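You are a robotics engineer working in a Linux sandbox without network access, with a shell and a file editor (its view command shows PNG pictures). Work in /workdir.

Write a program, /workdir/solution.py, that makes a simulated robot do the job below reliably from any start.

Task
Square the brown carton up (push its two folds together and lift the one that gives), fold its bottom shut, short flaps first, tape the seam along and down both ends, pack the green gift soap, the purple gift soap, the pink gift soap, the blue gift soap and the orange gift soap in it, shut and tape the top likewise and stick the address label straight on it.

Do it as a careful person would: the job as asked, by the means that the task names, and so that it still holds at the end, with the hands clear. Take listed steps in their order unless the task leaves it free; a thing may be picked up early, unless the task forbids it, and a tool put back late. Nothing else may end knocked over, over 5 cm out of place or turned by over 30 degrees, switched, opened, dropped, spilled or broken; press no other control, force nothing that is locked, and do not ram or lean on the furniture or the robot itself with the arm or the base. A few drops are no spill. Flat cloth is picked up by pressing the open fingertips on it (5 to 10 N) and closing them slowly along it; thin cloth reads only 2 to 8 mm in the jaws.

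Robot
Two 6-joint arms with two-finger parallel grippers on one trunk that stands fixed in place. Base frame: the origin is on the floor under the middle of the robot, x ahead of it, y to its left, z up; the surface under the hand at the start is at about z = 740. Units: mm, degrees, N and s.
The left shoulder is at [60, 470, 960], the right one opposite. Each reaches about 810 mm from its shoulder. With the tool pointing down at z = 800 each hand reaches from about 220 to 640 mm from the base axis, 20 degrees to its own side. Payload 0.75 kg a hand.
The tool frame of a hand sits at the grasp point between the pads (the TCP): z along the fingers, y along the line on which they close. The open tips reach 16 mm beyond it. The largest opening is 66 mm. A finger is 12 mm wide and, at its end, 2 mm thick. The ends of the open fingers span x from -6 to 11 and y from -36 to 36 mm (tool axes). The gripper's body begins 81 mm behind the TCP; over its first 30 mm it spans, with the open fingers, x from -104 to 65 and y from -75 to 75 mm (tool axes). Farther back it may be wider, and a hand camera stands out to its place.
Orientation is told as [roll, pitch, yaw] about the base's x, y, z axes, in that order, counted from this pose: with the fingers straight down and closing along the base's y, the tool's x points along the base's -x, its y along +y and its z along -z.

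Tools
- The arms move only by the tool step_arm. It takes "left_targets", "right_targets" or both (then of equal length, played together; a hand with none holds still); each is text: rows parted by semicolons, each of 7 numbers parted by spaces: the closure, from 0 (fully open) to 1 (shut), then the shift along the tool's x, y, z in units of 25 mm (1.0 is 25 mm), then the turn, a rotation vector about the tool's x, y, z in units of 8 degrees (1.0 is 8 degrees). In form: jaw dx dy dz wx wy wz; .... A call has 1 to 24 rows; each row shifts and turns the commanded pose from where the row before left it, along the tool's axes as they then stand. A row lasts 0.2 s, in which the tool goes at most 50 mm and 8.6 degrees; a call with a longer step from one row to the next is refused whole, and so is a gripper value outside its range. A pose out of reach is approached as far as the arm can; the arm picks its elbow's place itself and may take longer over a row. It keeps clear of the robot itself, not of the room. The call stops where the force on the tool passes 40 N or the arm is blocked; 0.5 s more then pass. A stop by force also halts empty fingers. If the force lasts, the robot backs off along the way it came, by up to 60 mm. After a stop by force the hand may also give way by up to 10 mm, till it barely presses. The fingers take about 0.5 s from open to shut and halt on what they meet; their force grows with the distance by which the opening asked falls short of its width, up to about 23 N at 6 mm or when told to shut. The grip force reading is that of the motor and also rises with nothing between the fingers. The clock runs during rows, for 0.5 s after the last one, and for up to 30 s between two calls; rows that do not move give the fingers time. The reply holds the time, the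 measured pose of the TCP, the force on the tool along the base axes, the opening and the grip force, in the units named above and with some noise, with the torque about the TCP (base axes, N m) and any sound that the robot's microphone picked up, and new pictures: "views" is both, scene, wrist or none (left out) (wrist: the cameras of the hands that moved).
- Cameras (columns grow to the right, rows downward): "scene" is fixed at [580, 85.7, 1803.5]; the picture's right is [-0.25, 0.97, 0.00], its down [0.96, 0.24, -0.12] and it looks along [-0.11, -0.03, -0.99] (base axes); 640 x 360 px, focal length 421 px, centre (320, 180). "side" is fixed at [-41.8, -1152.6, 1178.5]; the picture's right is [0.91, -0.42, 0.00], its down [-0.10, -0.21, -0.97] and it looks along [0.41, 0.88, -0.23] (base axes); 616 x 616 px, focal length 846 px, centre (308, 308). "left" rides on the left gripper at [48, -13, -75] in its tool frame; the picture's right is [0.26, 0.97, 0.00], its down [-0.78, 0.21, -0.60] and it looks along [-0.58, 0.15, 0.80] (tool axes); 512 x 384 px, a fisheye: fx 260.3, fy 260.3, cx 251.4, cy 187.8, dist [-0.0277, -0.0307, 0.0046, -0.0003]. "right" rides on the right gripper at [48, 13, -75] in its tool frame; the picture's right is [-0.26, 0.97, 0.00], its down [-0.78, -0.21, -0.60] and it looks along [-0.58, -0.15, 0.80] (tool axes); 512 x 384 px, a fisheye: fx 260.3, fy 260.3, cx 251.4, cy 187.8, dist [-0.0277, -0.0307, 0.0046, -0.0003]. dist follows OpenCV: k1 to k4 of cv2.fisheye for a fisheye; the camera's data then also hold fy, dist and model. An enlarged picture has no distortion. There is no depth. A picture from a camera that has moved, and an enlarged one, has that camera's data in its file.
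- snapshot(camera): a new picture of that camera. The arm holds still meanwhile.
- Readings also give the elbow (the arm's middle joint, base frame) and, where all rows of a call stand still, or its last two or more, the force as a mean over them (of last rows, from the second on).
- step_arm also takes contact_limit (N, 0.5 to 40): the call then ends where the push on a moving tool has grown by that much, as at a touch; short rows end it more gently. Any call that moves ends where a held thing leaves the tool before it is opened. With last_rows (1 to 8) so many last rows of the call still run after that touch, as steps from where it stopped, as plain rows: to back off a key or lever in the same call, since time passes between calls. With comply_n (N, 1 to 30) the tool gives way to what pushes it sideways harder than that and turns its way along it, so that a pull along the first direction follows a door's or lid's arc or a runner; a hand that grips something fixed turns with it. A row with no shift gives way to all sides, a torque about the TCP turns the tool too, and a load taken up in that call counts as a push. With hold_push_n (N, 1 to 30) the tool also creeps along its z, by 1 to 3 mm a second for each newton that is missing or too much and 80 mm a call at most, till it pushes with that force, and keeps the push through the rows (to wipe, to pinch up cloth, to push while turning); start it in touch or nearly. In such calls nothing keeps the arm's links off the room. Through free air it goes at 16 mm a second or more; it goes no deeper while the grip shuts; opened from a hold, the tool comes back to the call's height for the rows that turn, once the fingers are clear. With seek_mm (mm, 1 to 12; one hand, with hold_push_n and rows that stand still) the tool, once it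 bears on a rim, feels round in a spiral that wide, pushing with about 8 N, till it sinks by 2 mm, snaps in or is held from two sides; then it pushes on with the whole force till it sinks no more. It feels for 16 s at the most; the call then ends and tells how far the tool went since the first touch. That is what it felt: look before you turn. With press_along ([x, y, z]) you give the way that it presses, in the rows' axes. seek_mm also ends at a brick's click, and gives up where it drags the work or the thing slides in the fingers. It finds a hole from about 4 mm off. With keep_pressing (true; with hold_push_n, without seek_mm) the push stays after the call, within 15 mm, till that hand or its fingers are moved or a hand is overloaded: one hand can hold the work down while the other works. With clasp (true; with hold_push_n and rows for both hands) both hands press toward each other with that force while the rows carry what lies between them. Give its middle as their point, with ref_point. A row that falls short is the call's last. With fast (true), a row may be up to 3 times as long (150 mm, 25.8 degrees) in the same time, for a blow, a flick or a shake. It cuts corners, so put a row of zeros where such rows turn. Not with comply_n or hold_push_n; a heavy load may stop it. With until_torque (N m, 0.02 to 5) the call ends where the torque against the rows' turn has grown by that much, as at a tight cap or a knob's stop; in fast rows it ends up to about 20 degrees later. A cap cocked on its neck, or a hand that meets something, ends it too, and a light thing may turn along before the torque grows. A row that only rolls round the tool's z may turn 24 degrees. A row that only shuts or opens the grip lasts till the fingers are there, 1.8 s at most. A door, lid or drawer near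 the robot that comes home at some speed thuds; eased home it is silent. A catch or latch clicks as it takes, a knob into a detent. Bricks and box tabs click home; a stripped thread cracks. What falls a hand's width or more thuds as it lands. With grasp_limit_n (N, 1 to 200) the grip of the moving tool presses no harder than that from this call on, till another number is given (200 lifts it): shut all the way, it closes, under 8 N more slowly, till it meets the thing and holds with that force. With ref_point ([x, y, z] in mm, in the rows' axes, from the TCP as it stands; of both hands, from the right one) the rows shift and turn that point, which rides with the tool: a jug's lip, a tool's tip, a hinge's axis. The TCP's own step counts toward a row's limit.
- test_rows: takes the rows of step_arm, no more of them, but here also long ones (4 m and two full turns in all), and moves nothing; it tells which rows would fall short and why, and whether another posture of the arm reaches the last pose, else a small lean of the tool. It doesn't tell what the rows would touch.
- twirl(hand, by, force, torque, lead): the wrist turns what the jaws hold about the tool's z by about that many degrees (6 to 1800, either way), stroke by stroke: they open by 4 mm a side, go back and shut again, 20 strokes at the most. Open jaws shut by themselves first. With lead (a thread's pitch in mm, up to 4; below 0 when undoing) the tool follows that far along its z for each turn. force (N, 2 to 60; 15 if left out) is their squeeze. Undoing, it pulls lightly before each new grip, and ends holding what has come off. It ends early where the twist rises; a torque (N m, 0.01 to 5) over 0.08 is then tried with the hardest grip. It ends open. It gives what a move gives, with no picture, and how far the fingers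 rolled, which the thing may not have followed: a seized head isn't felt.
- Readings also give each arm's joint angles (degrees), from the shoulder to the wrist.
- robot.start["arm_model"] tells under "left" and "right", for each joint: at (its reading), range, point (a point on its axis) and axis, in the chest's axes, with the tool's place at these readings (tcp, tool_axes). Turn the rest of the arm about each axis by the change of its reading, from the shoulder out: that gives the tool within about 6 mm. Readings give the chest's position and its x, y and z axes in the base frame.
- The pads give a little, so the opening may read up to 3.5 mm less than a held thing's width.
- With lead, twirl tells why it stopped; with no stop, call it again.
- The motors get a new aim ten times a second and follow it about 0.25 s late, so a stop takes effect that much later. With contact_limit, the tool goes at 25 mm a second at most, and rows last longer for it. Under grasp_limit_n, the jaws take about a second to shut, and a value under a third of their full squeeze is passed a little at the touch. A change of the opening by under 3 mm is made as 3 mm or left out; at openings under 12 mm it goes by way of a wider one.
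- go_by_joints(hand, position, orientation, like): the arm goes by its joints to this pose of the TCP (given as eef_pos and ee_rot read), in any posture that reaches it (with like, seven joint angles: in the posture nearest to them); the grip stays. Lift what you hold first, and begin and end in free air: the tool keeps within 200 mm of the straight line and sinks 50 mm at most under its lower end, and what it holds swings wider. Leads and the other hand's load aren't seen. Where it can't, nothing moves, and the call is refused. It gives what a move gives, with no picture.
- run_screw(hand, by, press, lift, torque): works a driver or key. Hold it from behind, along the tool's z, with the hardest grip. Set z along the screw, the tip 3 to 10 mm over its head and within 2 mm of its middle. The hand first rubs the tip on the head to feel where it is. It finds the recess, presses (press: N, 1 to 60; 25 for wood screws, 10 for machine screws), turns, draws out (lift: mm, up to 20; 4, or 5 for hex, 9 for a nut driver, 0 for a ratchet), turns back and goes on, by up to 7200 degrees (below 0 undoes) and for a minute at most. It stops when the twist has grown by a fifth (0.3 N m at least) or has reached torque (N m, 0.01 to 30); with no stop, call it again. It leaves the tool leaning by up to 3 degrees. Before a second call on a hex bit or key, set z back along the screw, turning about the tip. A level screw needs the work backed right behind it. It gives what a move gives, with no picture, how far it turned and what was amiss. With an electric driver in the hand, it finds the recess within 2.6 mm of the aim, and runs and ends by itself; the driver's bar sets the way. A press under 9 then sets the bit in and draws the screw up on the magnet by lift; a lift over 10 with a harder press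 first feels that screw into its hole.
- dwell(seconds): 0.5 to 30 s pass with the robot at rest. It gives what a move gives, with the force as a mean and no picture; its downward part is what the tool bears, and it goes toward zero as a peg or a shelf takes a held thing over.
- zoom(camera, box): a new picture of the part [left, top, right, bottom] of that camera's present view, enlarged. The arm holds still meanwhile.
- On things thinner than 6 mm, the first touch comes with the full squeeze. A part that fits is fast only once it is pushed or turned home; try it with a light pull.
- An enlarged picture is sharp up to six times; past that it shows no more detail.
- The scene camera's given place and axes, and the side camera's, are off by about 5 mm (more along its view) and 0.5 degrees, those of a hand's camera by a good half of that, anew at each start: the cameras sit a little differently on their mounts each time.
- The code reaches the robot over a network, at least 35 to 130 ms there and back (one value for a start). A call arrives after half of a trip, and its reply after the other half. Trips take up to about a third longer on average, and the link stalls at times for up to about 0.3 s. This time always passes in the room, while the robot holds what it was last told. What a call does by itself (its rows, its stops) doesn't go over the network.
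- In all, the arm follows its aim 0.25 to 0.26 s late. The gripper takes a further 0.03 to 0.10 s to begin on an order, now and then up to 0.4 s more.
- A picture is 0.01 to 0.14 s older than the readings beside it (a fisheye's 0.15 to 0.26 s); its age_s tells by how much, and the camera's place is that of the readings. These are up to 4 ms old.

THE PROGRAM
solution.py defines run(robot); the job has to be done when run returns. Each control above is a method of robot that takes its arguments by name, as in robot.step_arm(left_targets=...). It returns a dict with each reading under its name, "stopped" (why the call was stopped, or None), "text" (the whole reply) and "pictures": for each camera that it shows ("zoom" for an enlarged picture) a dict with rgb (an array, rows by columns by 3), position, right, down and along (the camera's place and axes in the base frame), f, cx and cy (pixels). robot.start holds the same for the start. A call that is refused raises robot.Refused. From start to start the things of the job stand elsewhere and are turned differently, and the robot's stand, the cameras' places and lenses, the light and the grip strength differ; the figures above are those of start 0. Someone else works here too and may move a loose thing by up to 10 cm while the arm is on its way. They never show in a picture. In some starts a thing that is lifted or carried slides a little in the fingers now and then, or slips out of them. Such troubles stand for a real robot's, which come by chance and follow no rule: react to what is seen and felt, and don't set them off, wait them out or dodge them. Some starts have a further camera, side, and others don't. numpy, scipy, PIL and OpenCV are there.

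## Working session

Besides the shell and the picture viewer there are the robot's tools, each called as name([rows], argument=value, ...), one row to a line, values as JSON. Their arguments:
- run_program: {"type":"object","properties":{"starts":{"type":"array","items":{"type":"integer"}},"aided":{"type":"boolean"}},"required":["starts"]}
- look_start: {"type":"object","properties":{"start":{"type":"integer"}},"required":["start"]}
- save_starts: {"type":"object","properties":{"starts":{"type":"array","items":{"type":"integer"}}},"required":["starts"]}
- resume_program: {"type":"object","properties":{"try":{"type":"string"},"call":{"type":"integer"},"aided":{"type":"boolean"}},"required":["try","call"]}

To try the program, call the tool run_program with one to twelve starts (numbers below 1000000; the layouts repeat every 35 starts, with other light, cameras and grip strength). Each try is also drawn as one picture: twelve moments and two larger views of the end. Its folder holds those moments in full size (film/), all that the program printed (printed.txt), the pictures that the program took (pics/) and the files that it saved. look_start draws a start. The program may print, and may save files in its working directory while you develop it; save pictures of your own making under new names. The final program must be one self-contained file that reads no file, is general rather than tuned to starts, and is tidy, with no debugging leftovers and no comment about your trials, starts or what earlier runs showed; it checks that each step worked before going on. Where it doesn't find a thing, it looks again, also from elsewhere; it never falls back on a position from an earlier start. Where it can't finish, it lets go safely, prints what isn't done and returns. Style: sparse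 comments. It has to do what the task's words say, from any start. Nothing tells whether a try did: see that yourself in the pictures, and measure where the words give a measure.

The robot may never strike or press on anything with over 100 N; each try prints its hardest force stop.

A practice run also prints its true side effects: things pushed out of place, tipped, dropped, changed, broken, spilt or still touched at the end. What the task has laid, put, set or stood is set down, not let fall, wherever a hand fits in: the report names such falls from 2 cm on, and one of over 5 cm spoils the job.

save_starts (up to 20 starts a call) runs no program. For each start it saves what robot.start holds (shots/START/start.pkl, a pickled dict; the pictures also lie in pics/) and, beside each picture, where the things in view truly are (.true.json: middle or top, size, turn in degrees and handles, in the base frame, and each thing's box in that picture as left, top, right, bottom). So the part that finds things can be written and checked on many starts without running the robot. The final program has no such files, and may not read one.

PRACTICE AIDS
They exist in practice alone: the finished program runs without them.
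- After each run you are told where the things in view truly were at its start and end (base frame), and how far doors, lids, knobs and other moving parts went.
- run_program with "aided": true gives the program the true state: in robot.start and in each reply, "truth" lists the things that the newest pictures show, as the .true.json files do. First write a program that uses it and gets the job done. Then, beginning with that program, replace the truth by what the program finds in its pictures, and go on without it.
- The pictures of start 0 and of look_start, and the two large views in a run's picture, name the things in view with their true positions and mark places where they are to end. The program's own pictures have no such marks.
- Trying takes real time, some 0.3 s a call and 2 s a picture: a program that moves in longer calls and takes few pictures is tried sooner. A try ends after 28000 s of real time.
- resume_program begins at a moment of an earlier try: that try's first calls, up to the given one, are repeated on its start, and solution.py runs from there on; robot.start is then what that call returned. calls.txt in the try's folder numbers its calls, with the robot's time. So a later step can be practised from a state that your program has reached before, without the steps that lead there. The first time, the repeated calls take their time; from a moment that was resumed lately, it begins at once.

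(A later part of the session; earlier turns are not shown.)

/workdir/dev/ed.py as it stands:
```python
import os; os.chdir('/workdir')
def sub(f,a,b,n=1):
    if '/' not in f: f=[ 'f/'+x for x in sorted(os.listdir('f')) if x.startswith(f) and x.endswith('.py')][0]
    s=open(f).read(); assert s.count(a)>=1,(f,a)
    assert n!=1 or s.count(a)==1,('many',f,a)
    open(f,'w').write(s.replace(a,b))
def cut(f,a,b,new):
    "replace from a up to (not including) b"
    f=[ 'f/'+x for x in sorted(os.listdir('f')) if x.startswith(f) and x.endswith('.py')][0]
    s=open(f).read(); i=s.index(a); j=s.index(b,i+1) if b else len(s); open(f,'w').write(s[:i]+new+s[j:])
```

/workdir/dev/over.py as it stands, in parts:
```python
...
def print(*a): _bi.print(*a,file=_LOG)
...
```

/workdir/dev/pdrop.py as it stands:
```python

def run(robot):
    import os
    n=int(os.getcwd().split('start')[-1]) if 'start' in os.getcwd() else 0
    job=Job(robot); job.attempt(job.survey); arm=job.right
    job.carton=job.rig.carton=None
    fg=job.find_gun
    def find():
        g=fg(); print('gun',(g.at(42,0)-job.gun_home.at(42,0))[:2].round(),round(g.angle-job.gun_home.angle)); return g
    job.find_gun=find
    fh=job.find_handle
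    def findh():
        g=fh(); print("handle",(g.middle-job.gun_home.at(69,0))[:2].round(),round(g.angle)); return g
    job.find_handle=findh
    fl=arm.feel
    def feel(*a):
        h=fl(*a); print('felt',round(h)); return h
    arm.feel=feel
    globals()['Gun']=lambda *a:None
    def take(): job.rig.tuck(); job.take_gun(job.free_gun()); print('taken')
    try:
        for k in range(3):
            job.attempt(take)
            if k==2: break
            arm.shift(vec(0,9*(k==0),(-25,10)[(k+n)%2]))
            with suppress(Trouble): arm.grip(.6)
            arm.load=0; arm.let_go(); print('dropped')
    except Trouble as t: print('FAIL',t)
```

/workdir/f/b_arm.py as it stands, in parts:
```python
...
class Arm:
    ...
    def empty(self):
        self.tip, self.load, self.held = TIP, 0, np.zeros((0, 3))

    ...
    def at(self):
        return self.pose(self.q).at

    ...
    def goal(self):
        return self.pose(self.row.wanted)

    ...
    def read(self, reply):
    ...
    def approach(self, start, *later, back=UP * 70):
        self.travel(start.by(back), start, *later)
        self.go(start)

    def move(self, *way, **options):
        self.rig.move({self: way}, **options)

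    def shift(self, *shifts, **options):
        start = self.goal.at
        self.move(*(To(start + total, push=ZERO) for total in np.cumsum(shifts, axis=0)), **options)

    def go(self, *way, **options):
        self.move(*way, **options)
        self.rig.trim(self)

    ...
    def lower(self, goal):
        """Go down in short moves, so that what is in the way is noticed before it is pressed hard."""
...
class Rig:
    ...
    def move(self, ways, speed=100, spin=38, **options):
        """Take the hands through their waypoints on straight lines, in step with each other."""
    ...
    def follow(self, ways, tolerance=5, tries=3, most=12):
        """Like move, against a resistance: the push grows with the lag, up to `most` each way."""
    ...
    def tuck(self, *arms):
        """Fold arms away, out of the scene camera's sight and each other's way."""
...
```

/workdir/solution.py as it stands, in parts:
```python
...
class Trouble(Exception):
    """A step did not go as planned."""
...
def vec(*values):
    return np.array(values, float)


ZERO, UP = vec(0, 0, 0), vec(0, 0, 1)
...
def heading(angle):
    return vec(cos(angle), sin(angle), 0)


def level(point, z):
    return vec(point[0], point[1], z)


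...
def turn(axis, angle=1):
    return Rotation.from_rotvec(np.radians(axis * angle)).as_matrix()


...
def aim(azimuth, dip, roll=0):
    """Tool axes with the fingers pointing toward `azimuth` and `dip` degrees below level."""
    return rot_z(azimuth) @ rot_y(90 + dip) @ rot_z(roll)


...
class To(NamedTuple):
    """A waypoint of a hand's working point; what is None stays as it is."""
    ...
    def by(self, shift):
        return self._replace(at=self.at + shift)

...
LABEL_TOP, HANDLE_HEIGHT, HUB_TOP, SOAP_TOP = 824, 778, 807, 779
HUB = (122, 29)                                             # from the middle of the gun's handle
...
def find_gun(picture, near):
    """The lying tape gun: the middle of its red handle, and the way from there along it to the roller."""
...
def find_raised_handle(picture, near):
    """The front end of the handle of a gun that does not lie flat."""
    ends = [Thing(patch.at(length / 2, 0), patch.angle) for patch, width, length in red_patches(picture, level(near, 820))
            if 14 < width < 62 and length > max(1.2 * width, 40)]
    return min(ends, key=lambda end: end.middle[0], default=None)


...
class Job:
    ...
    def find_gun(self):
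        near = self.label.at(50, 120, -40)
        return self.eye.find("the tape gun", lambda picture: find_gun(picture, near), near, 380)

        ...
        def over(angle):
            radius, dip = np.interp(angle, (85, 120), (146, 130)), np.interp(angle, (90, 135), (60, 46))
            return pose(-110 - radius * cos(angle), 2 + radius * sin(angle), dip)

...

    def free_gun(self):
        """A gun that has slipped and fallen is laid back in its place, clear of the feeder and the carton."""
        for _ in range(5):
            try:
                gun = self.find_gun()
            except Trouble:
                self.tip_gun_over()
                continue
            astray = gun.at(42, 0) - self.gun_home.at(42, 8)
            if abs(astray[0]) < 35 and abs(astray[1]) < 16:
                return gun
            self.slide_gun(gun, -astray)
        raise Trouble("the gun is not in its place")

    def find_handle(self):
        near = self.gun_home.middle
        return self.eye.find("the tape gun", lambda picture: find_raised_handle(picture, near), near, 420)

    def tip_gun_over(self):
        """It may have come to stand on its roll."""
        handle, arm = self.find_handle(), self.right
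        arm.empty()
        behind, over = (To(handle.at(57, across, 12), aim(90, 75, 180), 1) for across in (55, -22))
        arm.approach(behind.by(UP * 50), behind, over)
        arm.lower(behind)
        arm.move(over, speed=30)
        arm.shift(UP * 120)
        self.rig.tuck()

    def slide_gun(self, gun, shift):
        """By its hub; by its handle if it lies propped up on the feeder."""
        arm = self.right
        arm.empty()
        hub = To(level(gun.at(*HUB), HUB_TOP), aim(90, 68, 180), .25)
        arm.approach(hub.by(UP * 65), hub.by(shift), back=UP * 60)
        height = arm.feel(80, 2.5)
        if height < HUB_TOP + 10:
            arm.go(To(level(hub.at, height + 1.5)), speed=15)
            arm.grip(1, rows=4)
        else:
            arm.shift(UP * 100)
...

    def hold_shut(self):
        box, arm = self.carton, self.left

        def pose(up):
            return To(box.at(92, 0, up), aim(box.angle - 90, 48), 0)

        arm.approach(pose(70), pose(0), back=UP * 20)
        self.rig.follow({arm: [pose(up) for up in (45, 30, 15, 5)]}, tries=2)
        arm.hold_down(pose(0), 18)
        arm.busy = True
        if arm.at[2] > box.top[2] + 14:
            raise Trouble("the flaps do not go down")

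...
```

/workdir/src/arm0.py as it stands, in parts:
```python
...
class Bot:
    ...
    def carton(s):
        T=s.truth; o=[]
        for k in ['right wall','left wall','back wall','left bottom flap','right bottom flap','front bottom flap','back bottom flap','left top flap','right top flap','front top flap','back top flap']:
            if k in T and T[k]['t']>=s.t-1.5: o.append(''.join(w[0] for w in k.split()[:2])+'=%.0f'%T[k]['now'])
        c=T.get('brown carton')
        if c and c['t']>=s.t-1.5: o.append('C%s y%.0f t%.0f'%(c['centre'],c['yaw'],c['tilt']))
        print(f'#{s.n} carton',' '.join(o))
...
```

View /workdir/v/a.png

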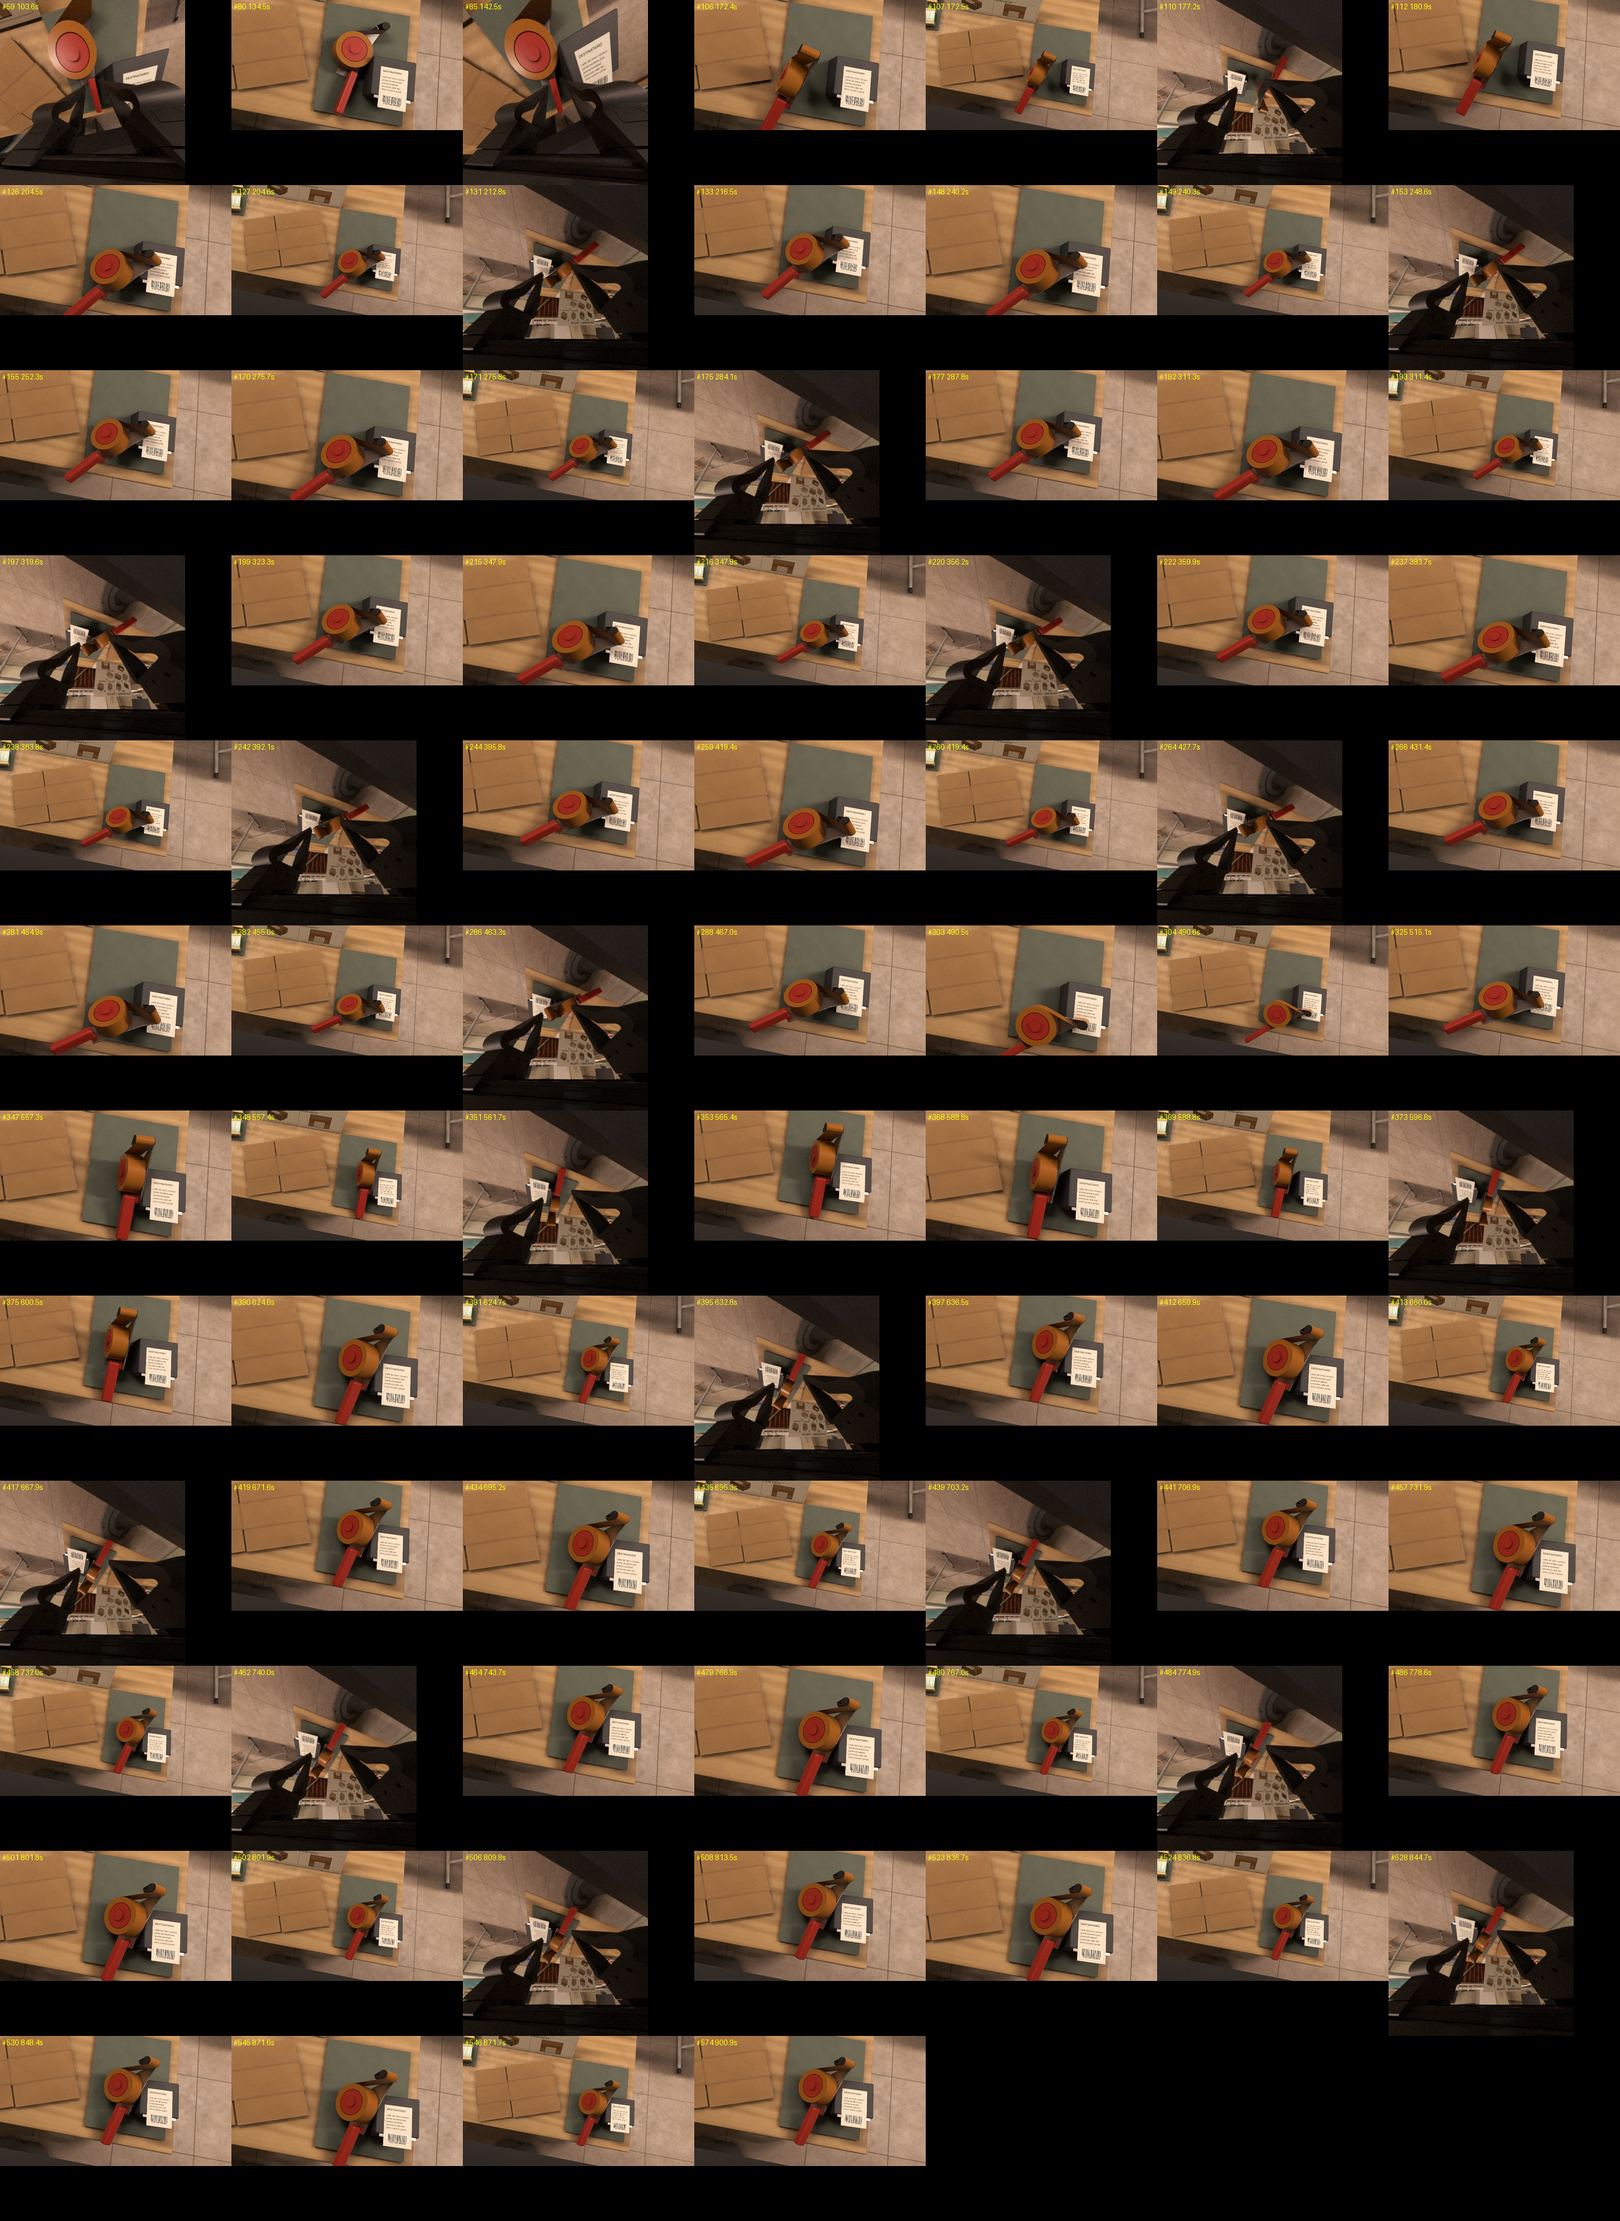

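```bash
cd /workdir; grep -n "def follow" -A28 f/b_arm.py; grep -n "def lower" -A22 f/b_arm.py;  grep -n "def approach" -A14 f/b_arm.py; grep -n "def let_go" -A25 f/b_arm.py; grep -n "def find" -A22 f/c_pic.py; tail -22 runs/158_start206/calls.txt
```

```text
394:    def follow(self, ways, tolerance=5, tries=3, most=12):
395-        """Like move, against a resistance: the push grows with the lag, up to `most` each way."""
396-        for stage in zip(*ways.values()):
397-            for _ in range(tries):
398-                steps = {}
399-                for arm, way in zip(ways, stage):
400-                    jacobian = arm.jacobian(arm.q)
401-                    give, axes = np.linalg.eigh(1000 * (jacobian / STIFFNESS) @ jacobian.T)
402-                    push = axes.T @ arm.row.push + .7 * np.minimum(1 / give, 1.2) * (axes.T @ arm.lag)
403-                    steps[arm] = [way.pushing(axes @ np.clip(push, -most, most))]
404-                self.move(steps, speed=60)
405-                if all(norm(arm.lag) < tolerance for arm in ways):
406-                    break
407-
408-    def wait(self, seconds):
409-        self.call("dwell", seconds=seconds)
410-
411-    def tuck(self, *arms):
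412-        """Fold arms away, out of the scene camera's sight and each other's way."""
413-        routes = {}
414-        for arm in arms or [arm for arm in self.arms if not arm.busy]:
415-            goal = np.r_[-50, -45, 122, arm.row.wanted[3:]]
416-            if np.abs(goal - arm.row.wanted).max() > 1:
417-                arm.sync()
418-                arm.bias, routes[arm] = np.zeros(6), arm.sweep(arm.route(goal), speed=235)
419-        if routes:
420-            self.play(routes)
421-
422-
270:    def lower(self, goal):
271-        """Go down in short moves, so that what is in the way is noticed before it is pressed hard."""
272-        start = self.goal
273-        for part in np.linspace(0, 1, int(norm(goal.at - start.at) / 8) + 2)[1:]:
274-            height = self.at[2]
275-            self.move(start.toward(start.then(goal), part), speed=25)
276-            if self.lag[2] < -4.5 and height - self.at[2] < 3:
277-                raise Trouble(f"something is in the {self.name} hand's way")
278-
279-    def feel(self, reach, step=1.5):
280-        """Creep down until more than the joints' friction holds the hand back; give the height at which it rests."""
281-        start, forces = self.goal.at, []
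282-        for depth in np.arange(step, reach + 2 * step, step):
283-            self.move(To(start - UP * depth), speed=20)
284-            if len(forces) > 2 and self.force[2] > 1.2 * np.median(forces) + 4:
285-                return self.at[2]
286-            forces.append(self.force[2])
287-        raise Trouble(f"the {self.name} hand felt nothing")
288-
289-    def press(self, force):
290-        """Bear on what the hand touches, with every joint's friction taken up the way that it pushes."""
291-        self.row = self.row._replace(wanted=self.q, slack=np.clip(self.jacobian(self.q).T @ force / .3, -1, 1))
292-        self.move(To(push=force), To())
252:    def approach(self, start, *later, back=UP * 70):
253-        self.travel(start.by(back), start, *later)
254-        self.go(start)
255-
256-    def move(self, *way, **options):
257-        self.rig.move({self: way}, **options)
258-
259-    def shift(self, *shifts, **options):
260-        start = self.goal.at
261-        self.move(*(To(start + total, push=ZERO) for total in np.cumsum(shifts, axis=0)), **options)
262-
263-    def go(self, *way, **options):
264-        self.move(*way, **options)
265-        self.rig.trim(self)
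266-
307:    def let_go(self):
308-        """Set down what is still held, except the sticky label, and draw back."""
309-        with suppress(Trouble):
310-            if self.row.push.any():
311-                self.relax()
312-            if self.load:
313-                self.grip(1)
314-            if self.load and self.gap > 1:
315-                self.feel(self.at[2] - TABLE, 4)
316-        self.tip, self.load, self.busy = TIP, 0, False
317-        with suppress(Trouble):
318-            if self.gap > 1 and not len(self.held):
319-                self.grip(max(.75 - self.gap / 66, 0), grasp_limit_n=200)
320-            if self.at[2] < 1000:
321-                self.shift(-40 * self.rot[:, 2], UP * 80)
322-
323-
324-class Rig:
325-    """Both arms, and the room that they have to keep clear of."""
326-
327-    def __init__(self, robot):
328-        self.robot, self.sounds = robot, []
329-        self.left, self.right = self.arms = Arm(self, "left"), Arm(self, "right")
330-        self.card, self.carton = Thing(vec(540, 0, TABLE), 0), None
331-
332-    def floor(self, points):
82:    def find(self, name, finder, point, span):
83-        """What `finder` makes of a picture of a place; failing that, of a wider one, then of one from a hand."""
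84-        for view in (lambda: self.close_up(point, span), lambda: self.close_up(point, 1.5 * span),
85-                     lambda: self.from_hand(point)):
86-            found = finder(view())
87-            if found:
88-                return found
89-        raise Trouble(f"{name} was not found")
90-
91-    def survey(self):
92-        def tied(arm):
93-            return sum(sight[0] is arm for sight in self.sights) >= 3
94-
95-        for arm in self.rig.arms:
96-            for q in () if tied(arm) else self.SHOWN:
97-                self.show(arm, q)
98-            self.rig.tuck(arm)
99-            if not tied(arm):
100-                raise Trouble(f"the scene camera did not see the {arm.name} fingers")
101-
102-    def show(self, arm, q):
103-        arm.row = arm.row._replace(jaw=0)
104-        arm.glide(arm.route(vec(*q)))
--
129:def find_fingertips(picture, tcp, rot):
130-    """The pixels of the open fingers' two tips, dark against wood or card."""
131-    scale = picture.scale(tcp)
132-    half, span, play = (int(mm * scale) for mm in (30, 45, 4))
133-    warmth = picture.rgb @ np.float32([1, 0, -.8])
134-    places, matches = picture.pixel(tcp + OPEN_TIPS @ rot.T), []
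135-    for side, tip, place in zip((-1, 1), OPEN_TIPS, places):
136-        def finger(length, grow):
137-            sections = ((grow, 5, -1, 1), (-length, 5 + .35 * length, .07 * length - 1, .48 * length + 1))
138-            corners = [(a * (x + grow), side * y, z) for z, x, inside, outside in sections
139-                       for a in (-1, 1) for y in (inside - grow, outside + grow)]
140-            return polygon(picture.pixel(tcp + (tip + corners) @ rot.T) - place + half, (2 * half + 1,) * 2)
141-
142-        inner, outer = finger(16, 0), finger(16, 3) * (1 - finger(40, 0))
143-        patch = cv2.getRectSubPix(warmth, (2 * (half + span) + 1,) * 2, tuple(place))
144-        low, high = np.percentile(patch, [3, 80])
145-        behind = np.clip((patch - low) / (high - low) * 4 - 1.5, 0, 1).astype(np.float32)
146-        matches.append(cv2.matchTemplate(behind, outer / outer.sum() - inner / inner.sum(), cv2.TM_CCORR))
147-    both = sum(cv2.dilate(match, np.ones((2 * play + 1,) * 2)) for match in matches)
148-    near = polygon(cv2.minMaxLoc(both)[3] + (play + 1) * vec((-1, -1), (-1, 1), (1, -1), (1, 1)), both.shape)
149-    peaks = [cv2.minMaxLoc(match * near) for match in matches]
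150-    if min(peak[1] for peak in peaks) > .55:
151-        return places + np.array([peak[3] for peak in peaks]) - span
570 894.8 s step_arm
571 895.6 s step_arm
572 897.2 s step_arm
573 900.8 s step_arm
574 900.9 s zoom
575 906.9 s step_arm
576 911.7 s step_arm
577 913.1 s step_arm
578 914.1 s step_arm
579 915.1 s step_arm
580 916.2 s step_arm
581 917.2 s step_arm
582 918.2 s step_arm
583 919.3 s step_arm
584 920.2 s step_arm
585 921.2 s step_arm
586 922.2 s step_arm
587 927.7 s step_arm
588 929.3 s step_arm
589 930.5 s step_arm
590 931.7 s step_arm
591 933.5 s step_arm
```

```bash
cd /workdir/dev; python3 - <<'E'
from ed import *
cut('g','    def free_gun(self):','    def hold_shut(self):','''    def free_gun(self):
        """A gun that has slipped and fallen is laid back in its place, clear of the feeder and the carton."""
        for _ in range(4):
            try:
                gun = self.find_gun()
            except Trouble:
                self.lay_gun_flat()
                continue
            astray = gun.at(42, 0) - self.gun_home.at(42, 8)
            if abs(astray[0]) < 35 and abs(astray[1]) < 16:
                return gun
            self.slide_gun(gun, -astray)
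        raise Trouble("the gun is not in its place")

    def slide_gun(self, gun, shift):
        """By its hub, whose height tells whether it lies flat."""
        arm, hub = self.right, To(level(gun.at(*HUB), HUB_TOP), aim(90, 68, 180), .25)
        arm.empty()
        arm.approach(hub.by(UP * 65), hub.by(shift), back=UP * 60)
        height = arm.feel(80, 2.5)
        if height > HUB_TOP + 10:
            self.leave_gun()
            return self.lay_gun_flat()
        arm.go(To(level(hub.at, height + 1.5)), speed=15)
        arm.grip(1, rows=4)
        self.rig.follow({arm: [To(arm.goal.at + shift * part) for part in (.5, 1)]}, most=6)
        self.leave_gun()

    def lay_gun_flat(self):
        """One that stands on its roll or leans on the feeder is drawn clear by its handle and tipped over."""
        arm, home = self.right, self.gun_home
        handle = self.eye.find("the tape gun", lambda picture: find_raised_handle(picture, home.middle), home.middle, 420)
        grip = To(handle.at(-30, 0, -24), aim(handle.angle, 80, 180), .1)
        clear = To(level(home.at(50, 55), grip.at[2]), aim(home.angle + 8, 80, 180))
        tipped = To(clear.at, turn(heading(home.angle), 32) @ clear.rot)
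        arm.empty()
        arm.approach(grip.by(UP * 66), grip, tipped)
        arm.lower(grip)
        arm.grip(1, rows=8, grasp_limit_n=12)
        self.rig.follow({arm: [To(vec(grip.at[0], *clear.at[1:])), clear, tipped]}, tries=2, most=5)
        self.leave_gun()

    def leave_gun(self):
        self.right.move(To(jaw=.1, push=ZERO), To(), To(), grasp_limit_n=200)
        self.right.shift(UP * 30, speed=25)
        self.right.shift(UP * 90)
        self.rig.tuck()

''')
sub('e','level(near, 820)','level(near, 810)')
s=open('dev/pdrop.py').read()
s=s.replace('''    fh=job.find_handle
    def findh():
        g=fh(); print("handle",(g.middle-job.gun_home.at(69,0))[:2].round(),round(g.angle)); return g
    job.find_handle=findh
''','''    fh=find_raised_handle
    def findh(*a):
        g=fh(*a)
        if g: print("handle",(g.middle-job.gun_home.at(69,0))[:2].round(),round(g.angle))
        return g
    globals()['find_raised_handle']=findh
''').replace("arm.shift(vec(0,9*(k==0),(-25,10)[(k+n)%2]))","arm.shift(vec(0,9*(k==0),(-45,-20)[(k+n)%2])); arm.move(To(arm.goal.at,turn(vec(1,0,0),(-35,-15)[k])@arm.goal.rot))").replace("job=Job(robot);","globals()['TRIES']=2; job=Job(robot);")
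open('dev/pdrop.py','w').write(s)
E
cd ..; grep -n "^TIP\|def empty" -A3 f/b_arm.py; cat f/*.py dev/pdrop.py > solution.py; python3 -c "import ast;ast.parse(open('solution.py').read())"; tail -12 dev/pdrop.py
```

```text
10:TIP = vec(0, 0, 16)
11-HAND_OUTLINE = np.array([(x, side * y, z) for side in (-1, 1) for x, y, z in (
12-    (0, 36, 16), (25, 75, -73), (-25, 75, -73), (25, 75, -98), (-25, 75, -98), (65, 25, -70),
13-    (-110, 25, -96), (-110, 25, -138), (-45, 35, -200), *((36, 35, -back) for back in range(125, 201, 15)))], float)
--
42:    def empty(self):
43-        self.tip, self.load, self.held = TIP, 0, np.zeros((0, 3))
44-
45-    def pose(self, q):
        h=fl(*a); print('felt',round(h)); return h
    arm.feel=feel
    globals()['Gun']=lambda *a:None
    def take(): job.rig.tuck(); job.take_gun(job.free_gun()); print('taken')
    try:
        for k in range(3):
            job.attempt(take)
            if k==2: break
            arm.shift(vec(0,9*(k==0),(-45,-20)[(k+n)%2])); arm.move(To(arm.goal.at,turn(vec(1,0,0),(-35,-15)[k])@arm.goal.rot))
            with suppress(Trouble): arm.grip(.6)
            arm.load=0; arm.let_go(); print('dropped')
    except Trouble as t: print('FAIL',t)
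```

run_program(starts=[202,205,207,206,200], aided=true)

```text
start 202: the program ran to its end; ended at 153 s after 94 calls; force stops 0; side effects: none; picture: runs/159_start202/film.png
truly, at the start (base frame, mm): brown carton middle [356.0, -56.0, 742.0], turned -88.0 degrees; green gift soap middle [308.0, 305.0, 764.0], turned -93.0 degrees; brown carton inside top [317.0, -57.0, 818.0], turned -88.0 degrees; purple gift soap middle [296.0, 196.0, 764.0], turned -100.0 degrees; pink gift soap middle [393.0, 296.0, 764.0], turned -98.0 degrees; blue gift soap middle [380.0, 186.0, 764.0], turned -91.0 degrees; orange gift soap middle [471.0, 231.0, 764.0], turned -94.0 degrees; address label middle [335.0, -521.0, 824.0], turned -90.0 degrees; brown carton back wall middle [361.0, -205.0, 751.0], turned to 178.0 degrees (shut 90.0, open 0.0); brown carton left wall middle [355.0, -21.0, 748.0], turned to 2.0 degrees (shut 90.0, open 0.0); brown carton front bottom flap middle [273.0, -58.0, 742.0], turned to 0.0 degrees (shut 90.0, open 0.0); brown carton left bottom flap middle [275.0, -23.0, 748.0], turned to 0.0 degrees (shut 90.0, open 0.0); brown carton back bottom flap middle [278.0, -208.0, 751.0], turned to 0.0 degrees (shut 90.0, open 0.0); soap board middle [386.0, 241.0, 744.0], turned -96.0 degrees; brown carton front top flap middle [440.0, -53.0, 742.0], turned to 0.0 degrees (shut 90.0, open 0.0); brown carton left top flap middle [435.0, -18.0, 748.0], turned to 0.0 degrees (shut 90.0, open 0.0)
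truly, at the end (base frame, mm): brown carton middle [356.0, -56.0, 742.0], turned -88.0 degrees; green gift soap middle [308.0, 305.0, 764.0], turned -93.0 degrees; brown carton inside top [317.0, -57.0, 818.0], turned -88.0 degrees; purple gift soap middle [296.0, 196.0, 764.0], turned -100.0 degrees; pink gift soap middle [393.0, 296.0, 764.0], turned -98.0 degrees; blue gift soap middle [380.0, 186.0, 764.0], turned -91.0 degrees; orange gift soap middle [471.0, 231.0, 764.0], turned -94.0 degrees; address label middle [335.0, -521.0, 824.0], turned -90.0 degrees; label feeder middle [361.0, -521.0, 786.0], turned -90.0 degrees; red tape gun middle [352.0, -406.0, 796.0], turned 16.0 degrees
truly, parts that move: brown carton back wall turns from 90 (shut) to 0 (open) degrees: 178 at the start, 178 to 178 on the way, 178 at the end; brown carton left wall turns from 90 (shut) to 0 (open) degrees: 2 at the start, 2 to 2 on the way, 2 at the end; brown carton front bottom flap turns from 90 (shut) to 0 (open) degrees: 0 at the start, 0 to 0 on the way, 0 at the end; brown carton left bottom flap turns from 90 (shut) to 0 (open) degrees: 0 at the start, 0 to 0 on the way, 0 at the end; brown carton back bottom flap turns from 90 (shut) to 0 (open) degrees: 0 at the start, 0 to 0 on the way, 0 at the end; brown carton front top flap turns from 90 (shut) to 0 (open) degrees: 0 at the start, 0 to 0 on the way, 0 at the end; brown carton left top flap turns from 90 (shut) to 0 (open) degrees: 0 at the start, 0 to 0 on the way, 0 at the end; brown carton back top flap turns from 90 (shut) to 0 (open) degrees: 0 at the start, 0 to 0 on the way, 0 at the end
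gun [-0.  0.] 0
taken
dropped
handle [-71.  -2.] 0
Trying again: the right hand cannot reach [ 303. -419.  922.] and on
handle [-73.  -2.] 0
FAIL the right hand cannot reach [ 301. -419.  922.] and on

start 205: the program ran to its end; ended at 178 s after 108 calls; force stops 0; side effects: none; picture: runs/159_start205/film.png
truly, at the start (base frame, mm): brown carton middle [351.0, 55.0, 742.0], turned -100.0 degrees; green gift soap middle [346.0, 420.0, 764.0], turned -103.0 degrees; brown carton inside top [312.0, 62.0, 818.0], turned -100.0 degrees; purple gift soap middle [316.0, 314.0, 764.0], turned -110.0 degrees; pink gift soap middle [428.0, 397.0, 764.0], turned -108.0 degrees; blue gift soap middle [397.0, 291.0, 764.0], turned -101.0 degrees; orange gift soap middle [494.0, 321.0, 764.0], turned -104.0 degrees; address label middle [329.0, -418.0, 824.0], turned -88.0 degrees; brown carton front bottom flap middle [268.0, 70.0, 742.0], turned to 0.0 degrees (shut 90.0, open 0.0); brown carton left bottom flap middle [278.0, 104.0, 748.0], turned to 0.0 degrees (shut 90.0, open 0.0); brown carton left wall middle [357.0, 90.0, 748.0], turned to 2.0 degrees (shut 90.0, open 0.0); brown carton back bottom flap middle [242.0, -78.0, 751.0], turned to 0.0 degrees (shut 90.0, open 0.0); brown carton back wall middle [325.0, -92.0, 751.0], turned to 178.0 degrees (shut 90.0, open 0.0); brown carton front top flap middle [433.0, 41.0, 742.0], turned to 0.0 degrees (shut 90.0, open 0.0); brown carton left top flap middle [436.0, 76.0, 748.0], turned to 0.0 degrees (shut 90.0, open 0.0); brown carton back top flap middle [408.0, -107.0, 751.0], turned to 0.0 degrees (shut 90.0, open 0.0)
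truly, at the end (base frame, mm): brown carton middle [351.0, 55.0, 742.0], turned -100.0 degrees; green gift soap middle [346.0, 420.0, 764.0], turned -103.0 degrees; brown carton inside top [312.0, 62.0, 818.0], turned -100.0 degrees; purple gift soap middle [316.0, 314.0, 764.0], turned -110.0 degrees; pink gift soap middle [428.0, 397.0, 764.0], turned -108.0 degrees; blue gift soap middle [397.0, 291.0, 764.0], turned -101.0 degrees; orange gift soap middle [494.0, 321.0, 764.0], turned -104.0 degrees; address label middle [329.0, -418.0, 824.0], turned -88.0 degrees; label feeder middle [355.0, -417.0, 786.0], turned -88.0 degrees
truly, parts that move: brown carton front bottom flap turns from 90 (shut) to 0 (open) degrees: 0 at the start, 0 to 0 on the way, 0 at the end; brown carton left bottom flap turns from 90 (shut) to 0 (open) degrees: 0 at the start, 0 to 0 on the way, 0 at the end; brown carton left wall turns from 90 (shut) to 0 (open) degrees: 2 at the start, 2 to 2 on the way, 2 at the end; brown carton back bottom flap turns from 90 (shut) to 0 (open) degrees: 0 at the start, 0 to 0 on the way, 0 at the end; brown carton back wall turns from 90 (shut) to 0 (open) degrees: 178 at the start, 178 to 178 on the way, 178 at the end; brown carton front top flap turns from 90 (shut) to 0 (open) degrees: 0 at the start, 0 to 0 on the way, 0 at the end; brown carton left top flap turns from 90 (shut) to 0 (open) degrees: 0 at the start, 0 to 0 on the way, 0 at the end; brown carton back top flap turns from 90 (shut) to 0 (open) degrees: 0 at the start, 0 to 0 on the way, 0 at the end
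gun [-0.  0.] 0
taken
dropped
handle [ 96. -67.] 36
Trying again: something is in the right hand's way
handle [ 86. -80.] -9
FAIL the right hand cannot reach [ 455. -388.  922.] and on

start 207: the program ran to its end; ended at 154 s after 94 calls; force stops 0; side effects: none; picture: runs/159_start207/film.png
truly, at the start (base frame, mm): brown carton middle [394.0, 62.0, 742.0], turned -86.0 degrees; green gift soap middle [302.0, 261.0, 764.0], turned -6.0 degrees; brown carton inside top [354.0, 59.0, 818.0], turned -86.0 degrees; purple gift soap middle [411.0, 245.0, 764.0], turned -13.0 degrees; pink gift soap middle [315.0, 345.0, 764.0], turned -11.0 degrees; blue gift soap middle [423.0, 329.0, 764.0], turned -4.0 degrees; orange gift soap middle [382.0, 421.0, 764.0], turned -7.0 degrees; address label middle [319.0, -400.0, 824.0], turned -91.0 degrees; brown carton front bottom flap middle [310.0, 56.0, 742.0], turned to 0.0 degrees (shut 90.0, open 0.0); brown carton left bottom flap middle [311.0, 91.0, 748.0], turned to 0.0 degrees (shut 90.0, open 0.0); brown carton back bottom flap middle [322.0, -94.0, 751.0], turned to 0.0 degrees (shut 90.0, open 0.0); brown carton left wall middle [391.0, 97.0, 748.0], turned to 2.0 degrees (shut 90.0, open 0.0); brown carton back wall middle [405.0, -87.0, 751.0], turned to 178.0 degrees (shut 90.0, open 0.0); soap board middle [369.0, 337.0, 744.0], turned -9.0 degrees; brown carton left top flap middle [471.0, 103.0, 748.0], turned to 0.0 degrees (shut 90.0, open 0.0); brown carton front top flap middle [477.0, 69.0, 742.0], turned to 0.0 degrees (shut 90.0, open 0.0)
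truly, at the end (base frame, mm): brown carton middle [392.0, 62.0, 742.0], turned -86.0 degrees; green gift soap middle [302.0, 261.0, 764.0], turned -6.0 degrees; brown carton inside top [353.0, 59.0, 819.0], turned -86.0 degrees; purple gift soap middle [411.0, 245.0, 764.0], turned -13.0 degrees; pink gift soap middle [315.0, 345.0, 764.0], turned -11.0 degrees; blue gift soap middle [423.0, 329.0, 764.0], turned -4.0 degrees; orange gift soap middle [382.0, 421.0, 764.0], turned -7.0 degrees; address label middle [319.0, -400.0, 824.0], turned -91.0 degrees; label feeder middle [345.0, -401.0, 786.0], turned -91.0 degrees
truly, parts that move: brown carton front bottom flap turns from 90 (shut) to 0 (open) degrees: 0 at the start, 0 to 0 on the way, 0 at the end; brown carton left bottom flap turns from 90 (shut) to 0 (open) degrees: 0 at the start, 0 to 0 on the way, 0 at the end; brown carton back bottom flap turns from 90 (shut) to 0 (open) degrees: 0 at the start, 0 to 0.6 on the way, 0.6 at the end; brown carton left wall turns from 90 (shut) to 0 (open) degrees: 2 at the start, 2 to 2 on the way, 2 at the end; brown carton back wall turns from 90 (shut) to 0 (open) degrees: 178 at the start, 178 to 178 on the way, 178 at the end; brown carton left top flap turns from 90 (shut) to 0 (open) degrees: 0 at the start, 0 to 0 on the way, 0 at the end; brown carton front top flap turns from 90 (shut) to 0 (open) degrees: 0 at the start, 0 to 0 on the way, 0 at the end; brown carton back top flap turns from 90 (shut) to 0 (open) degrees: -0 at the start, -0.1 to -0 on the way, -0.1 at the end
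gun [ 0. -0.] 0
taken
dropped
handle [-64.  86.] -42
Trying again: the right hand cannot reach [ 305. -189.  922.] and on
handle [-64.  86.] -45
FAIL the right hand cannot reach [ 306. -188.  922.] and on

start 206: the program ran to its end; ended at 159 s after 98 calls; force stops 0; side effects: none; picture: runs/159_start206/film.png
truly, at the start (base frame, mm): brown carton middle [412.0, 133.0, 742.0], turned -71.0 degrees; green gift soap middle [567.0, 324.0, 764.0], turned 6.0 degrees; brown carton inside top [375.0, 120.0, 818.0], turned -71.0 degrees; purple gift soap middle [677.0, 330.0, 764.0], turned -1.0 degrees; pink gift soap middle [562.0, 409.0, 764.0], turned 1.0 degrees; blue gift soap middle [672.0, 415.0, 764.0], turned 8.0 degrees; orange gift soap middle [612.0, 497.0, 764.0], turned 5.0 degrees; address label middle [385.0, -371.0, 824.0], turned -90.0 degrees; brown carton back bottom flap middle [381.0, -36.0, 751.0], turned to 0.0 degrees (shut 90.0, open 0.0); brown carton right bottom flap middle [397.0, -68.0, 744.0], turned to -0.0 degrees (shut 90.0, open 0.0); brown carton back wall middle [461.0, -9.0, 751.0], turned to 178.0 degrees (shut 90.0, open 0.0); brown carton right wall middle [472.0, -42.0, 744.0], turned to 2.0 degrees (shut 90.0, open 0.0); brown carton front bottom flap middle [333.0, 106.0, 742.0], turned to 0.0 degrees (shut 90.0, open 0.0); brown carton left bottom flap middle [325.0, 141.0, 748.0], turned to 0.0 degrees (shut 90.0, open 0.0); brown carton left wall middle [401.0, 167.0, 748.0], turned to 2.0 degrees (shut 90.0, open 0.0); brown carton back top flap middle [540.0, 19.0, 751.0], turned to 0.0 degrees (shut 90.0, open 0.0)
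truly, at the end (base frame, mm): brown carton middle [412.0, 133.0, 742.0], turned -71.0 degrees; green gift soap middle [567.0, 324.0, 764.0], turned 6.0 degrees; brown carton inside top [375.0, 120.0, 818.0], turned -71.0 degrees; purple gift soap middle [677.0, 330.0, 764.0], turned -1.0 degrees; pink gift soap middle [562.0, 409.0, 764.0], turned 1.0 degrees; blue gift soap middle [672.0, 415.0, 764.0], turned 8.0 degrees; orange gift soap middle [612.0, 497.0, 764.0], turned 5.0 degrees; address label middle [385.0, -371.0, 824.0], turned -90.0 degrees
truly, parts that move: brown carton back bottom flap turns from 90 (shut) to 0 (open) degrees: 0 at the start, 0 to 0 on the way, 0 at the end; brown carton right bottom flap turns from 90 (shut) to 0 (open) degrees: -0 at the start, -0 to -0 on the way, -0 at the end; brown carton back wall turns from 90 (shut) to 0 (open) degrees: 178 at the start, 178 to 178 on the way, 178 at the end; brown carton right wall turns from 90 (shut) to 0 (open) degrees: 2 at the start, 2 to 2 on the way, 2 at the end; brown carton front bottom flap turns from 90 (shut) to 0 (open) degrees: 0 at the start, 0 to 0 on the way, 0 at the end; brown carton left bottom flap turns from 90 (shut) to 0 (open) degrees: 0 at the start, 0 to 0 on the way, 0 at the end; brown carton left wall turns from 90 (shut) to 0 (open) degrees: 2 at the start, 2 to 2 on the way, 2 at the end; brown carton back top flap turns from 90 (shut) to 0 (open) degrees: 0 at the start, 0 to 0 on the way, 0 at the end
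gun [-0. -0.] 0
taken
dropped
handle [ 60. -24.] 20
Trying again: the right hand cannot reach [ 486. -292.  922.] and on
handle [ 60. -24.] 20
FAIL the right hand cannot reach [ 486. -292.  922.] and on

start 200: the program ran to its end; ended at 154 s after 98 calls; force stops 0; side effects: none; picture: runs/159_start200/film.png
truly, at the start (base frame, mm): brown carton middle [398.0, 137.0, 742.0], turned -85.0 degrees; green gift soap middle [392.0, 437.0, 764.0], turned -88.0 degrees; brown carton inside top [359.0, 134.0, 818.0], turned -85.0 degrees; purple gift soap middle [390.0, 327.0, 764.0], turned -95.0 degrees; pink gift soap middle [477.0, 436.0, 764.0], turned -93.0 degrees; blue gift soap middle [475.0, 326.0, 764.0], turned -86.0 degrees; orange gift soap middle [561.0, 379.0, 764.0], turned -89.0 degrees; address label middle [331.0, -388.0, 824.0], turned -90.0 degrees; brown carton back bottom flap middle [327.0, -19.0, 751.0], turned to 0.0 degrees (shut 90.0, open 0.0); brown carton right bottom flap middle [334.0, -54.0, 744.0], turned to -0.0 degrees (shut 90.0, open 0.0); brown carton front bottom flap middle [315.0, 130.0, 742.0], turned to 0.0 degrees (shut 90.0, open 0.0); brown carton back wall middle [411.0, -12.0, 751.0], turned to 178.0 degrees (shut 90.0, open 0.0); brown carton left bottom flap middle [316.0, 165.0, 748.0], turned to 0.0 degrees (shut 90.0, open 0.0); brown carton right wall middle [414.0, -48.0, 744.0], turned to 2.0 degrees (shut 90.0, open 0.0); brown carton left wall middle [395.0, 172.0, 748.0], turned to 2.0 degrees (shut 90.0, open 0.0); brown carton back top flap middle [494.0, -5.0, 751.0], turned to 0.0 degrees (shut 90.0, open 0.0)
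truly, at the end (base frame, mm): brown carton middle [398.0, 137.0, 742.0], turned -85.0 degrees; green gift soap middle [392.0, 437.0, 764.0], turned -88.0 degrees; brown carton inside top [359.0, 134.0, 818.0], turned -85.0 degrees; purple gift soap middle [390.0, 327.0, 764.0], turned -95.0 degrees; pink gift soap middle [477.0, 436.0, 764.0], turned -93.0 degrees; blue gift soap middle [475.0, 326.0, 764.0], turned -86.0 degrees; orange gift soap middle [561.0, 379.0, 764.0], turned -89.0 degrees; address label middle [331.0, -388.0, 824.0], turned -90.0 degrees
truly, parts that move: brown carton back bottom flap turns from 90 (shut) to 0 (open) degrees: 0 at the start, 0 to 0 on the way, 0 at the end; brown carton right bottom flap turns from 90 (shut) to 0 (open) degrees: -0 at the start, -0 to -0 on the way, -0 at the end; brown carton front bottom flap turns from 90 (shut) to 0 (open) degrees: 0 at the start, 0 to 0 on the way, 0 at the end; brown carton back wall turns from 90 (shut) to 0 (open) degrees: 178 at the start, 178 to 178 on the way, 178 at the end; brown carton left bottom flap turns from 90 (shut) to 0 (open) degrees: 0 at the start, 0 to 0 on the way, 0 at the end; brown carton right wall turns from 90 (shut) to 0 (open) degrees: 2 at the start, 2 to 2 on the way, 2 at the end; brown carton left wall turns from 90 (shut) to 0 (open) degrees: 2 at the start, 2 to 2 on the way, 2 at the end; brown carton back top flap turns from 90 (shut) to 0 (open) degrees: 0 at the start, 0 to 0 on the way, 0 at the end
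gun [-0. -0.] 0
taken
dropped
handle [ 27. -43.] 1
Trying again: the right hand cannot reach [ 401. -320.  922.] and on
handle [ 27. -43.] 1
FAIL the right hand cannot reach [ 401. -320.  922.] and on
```

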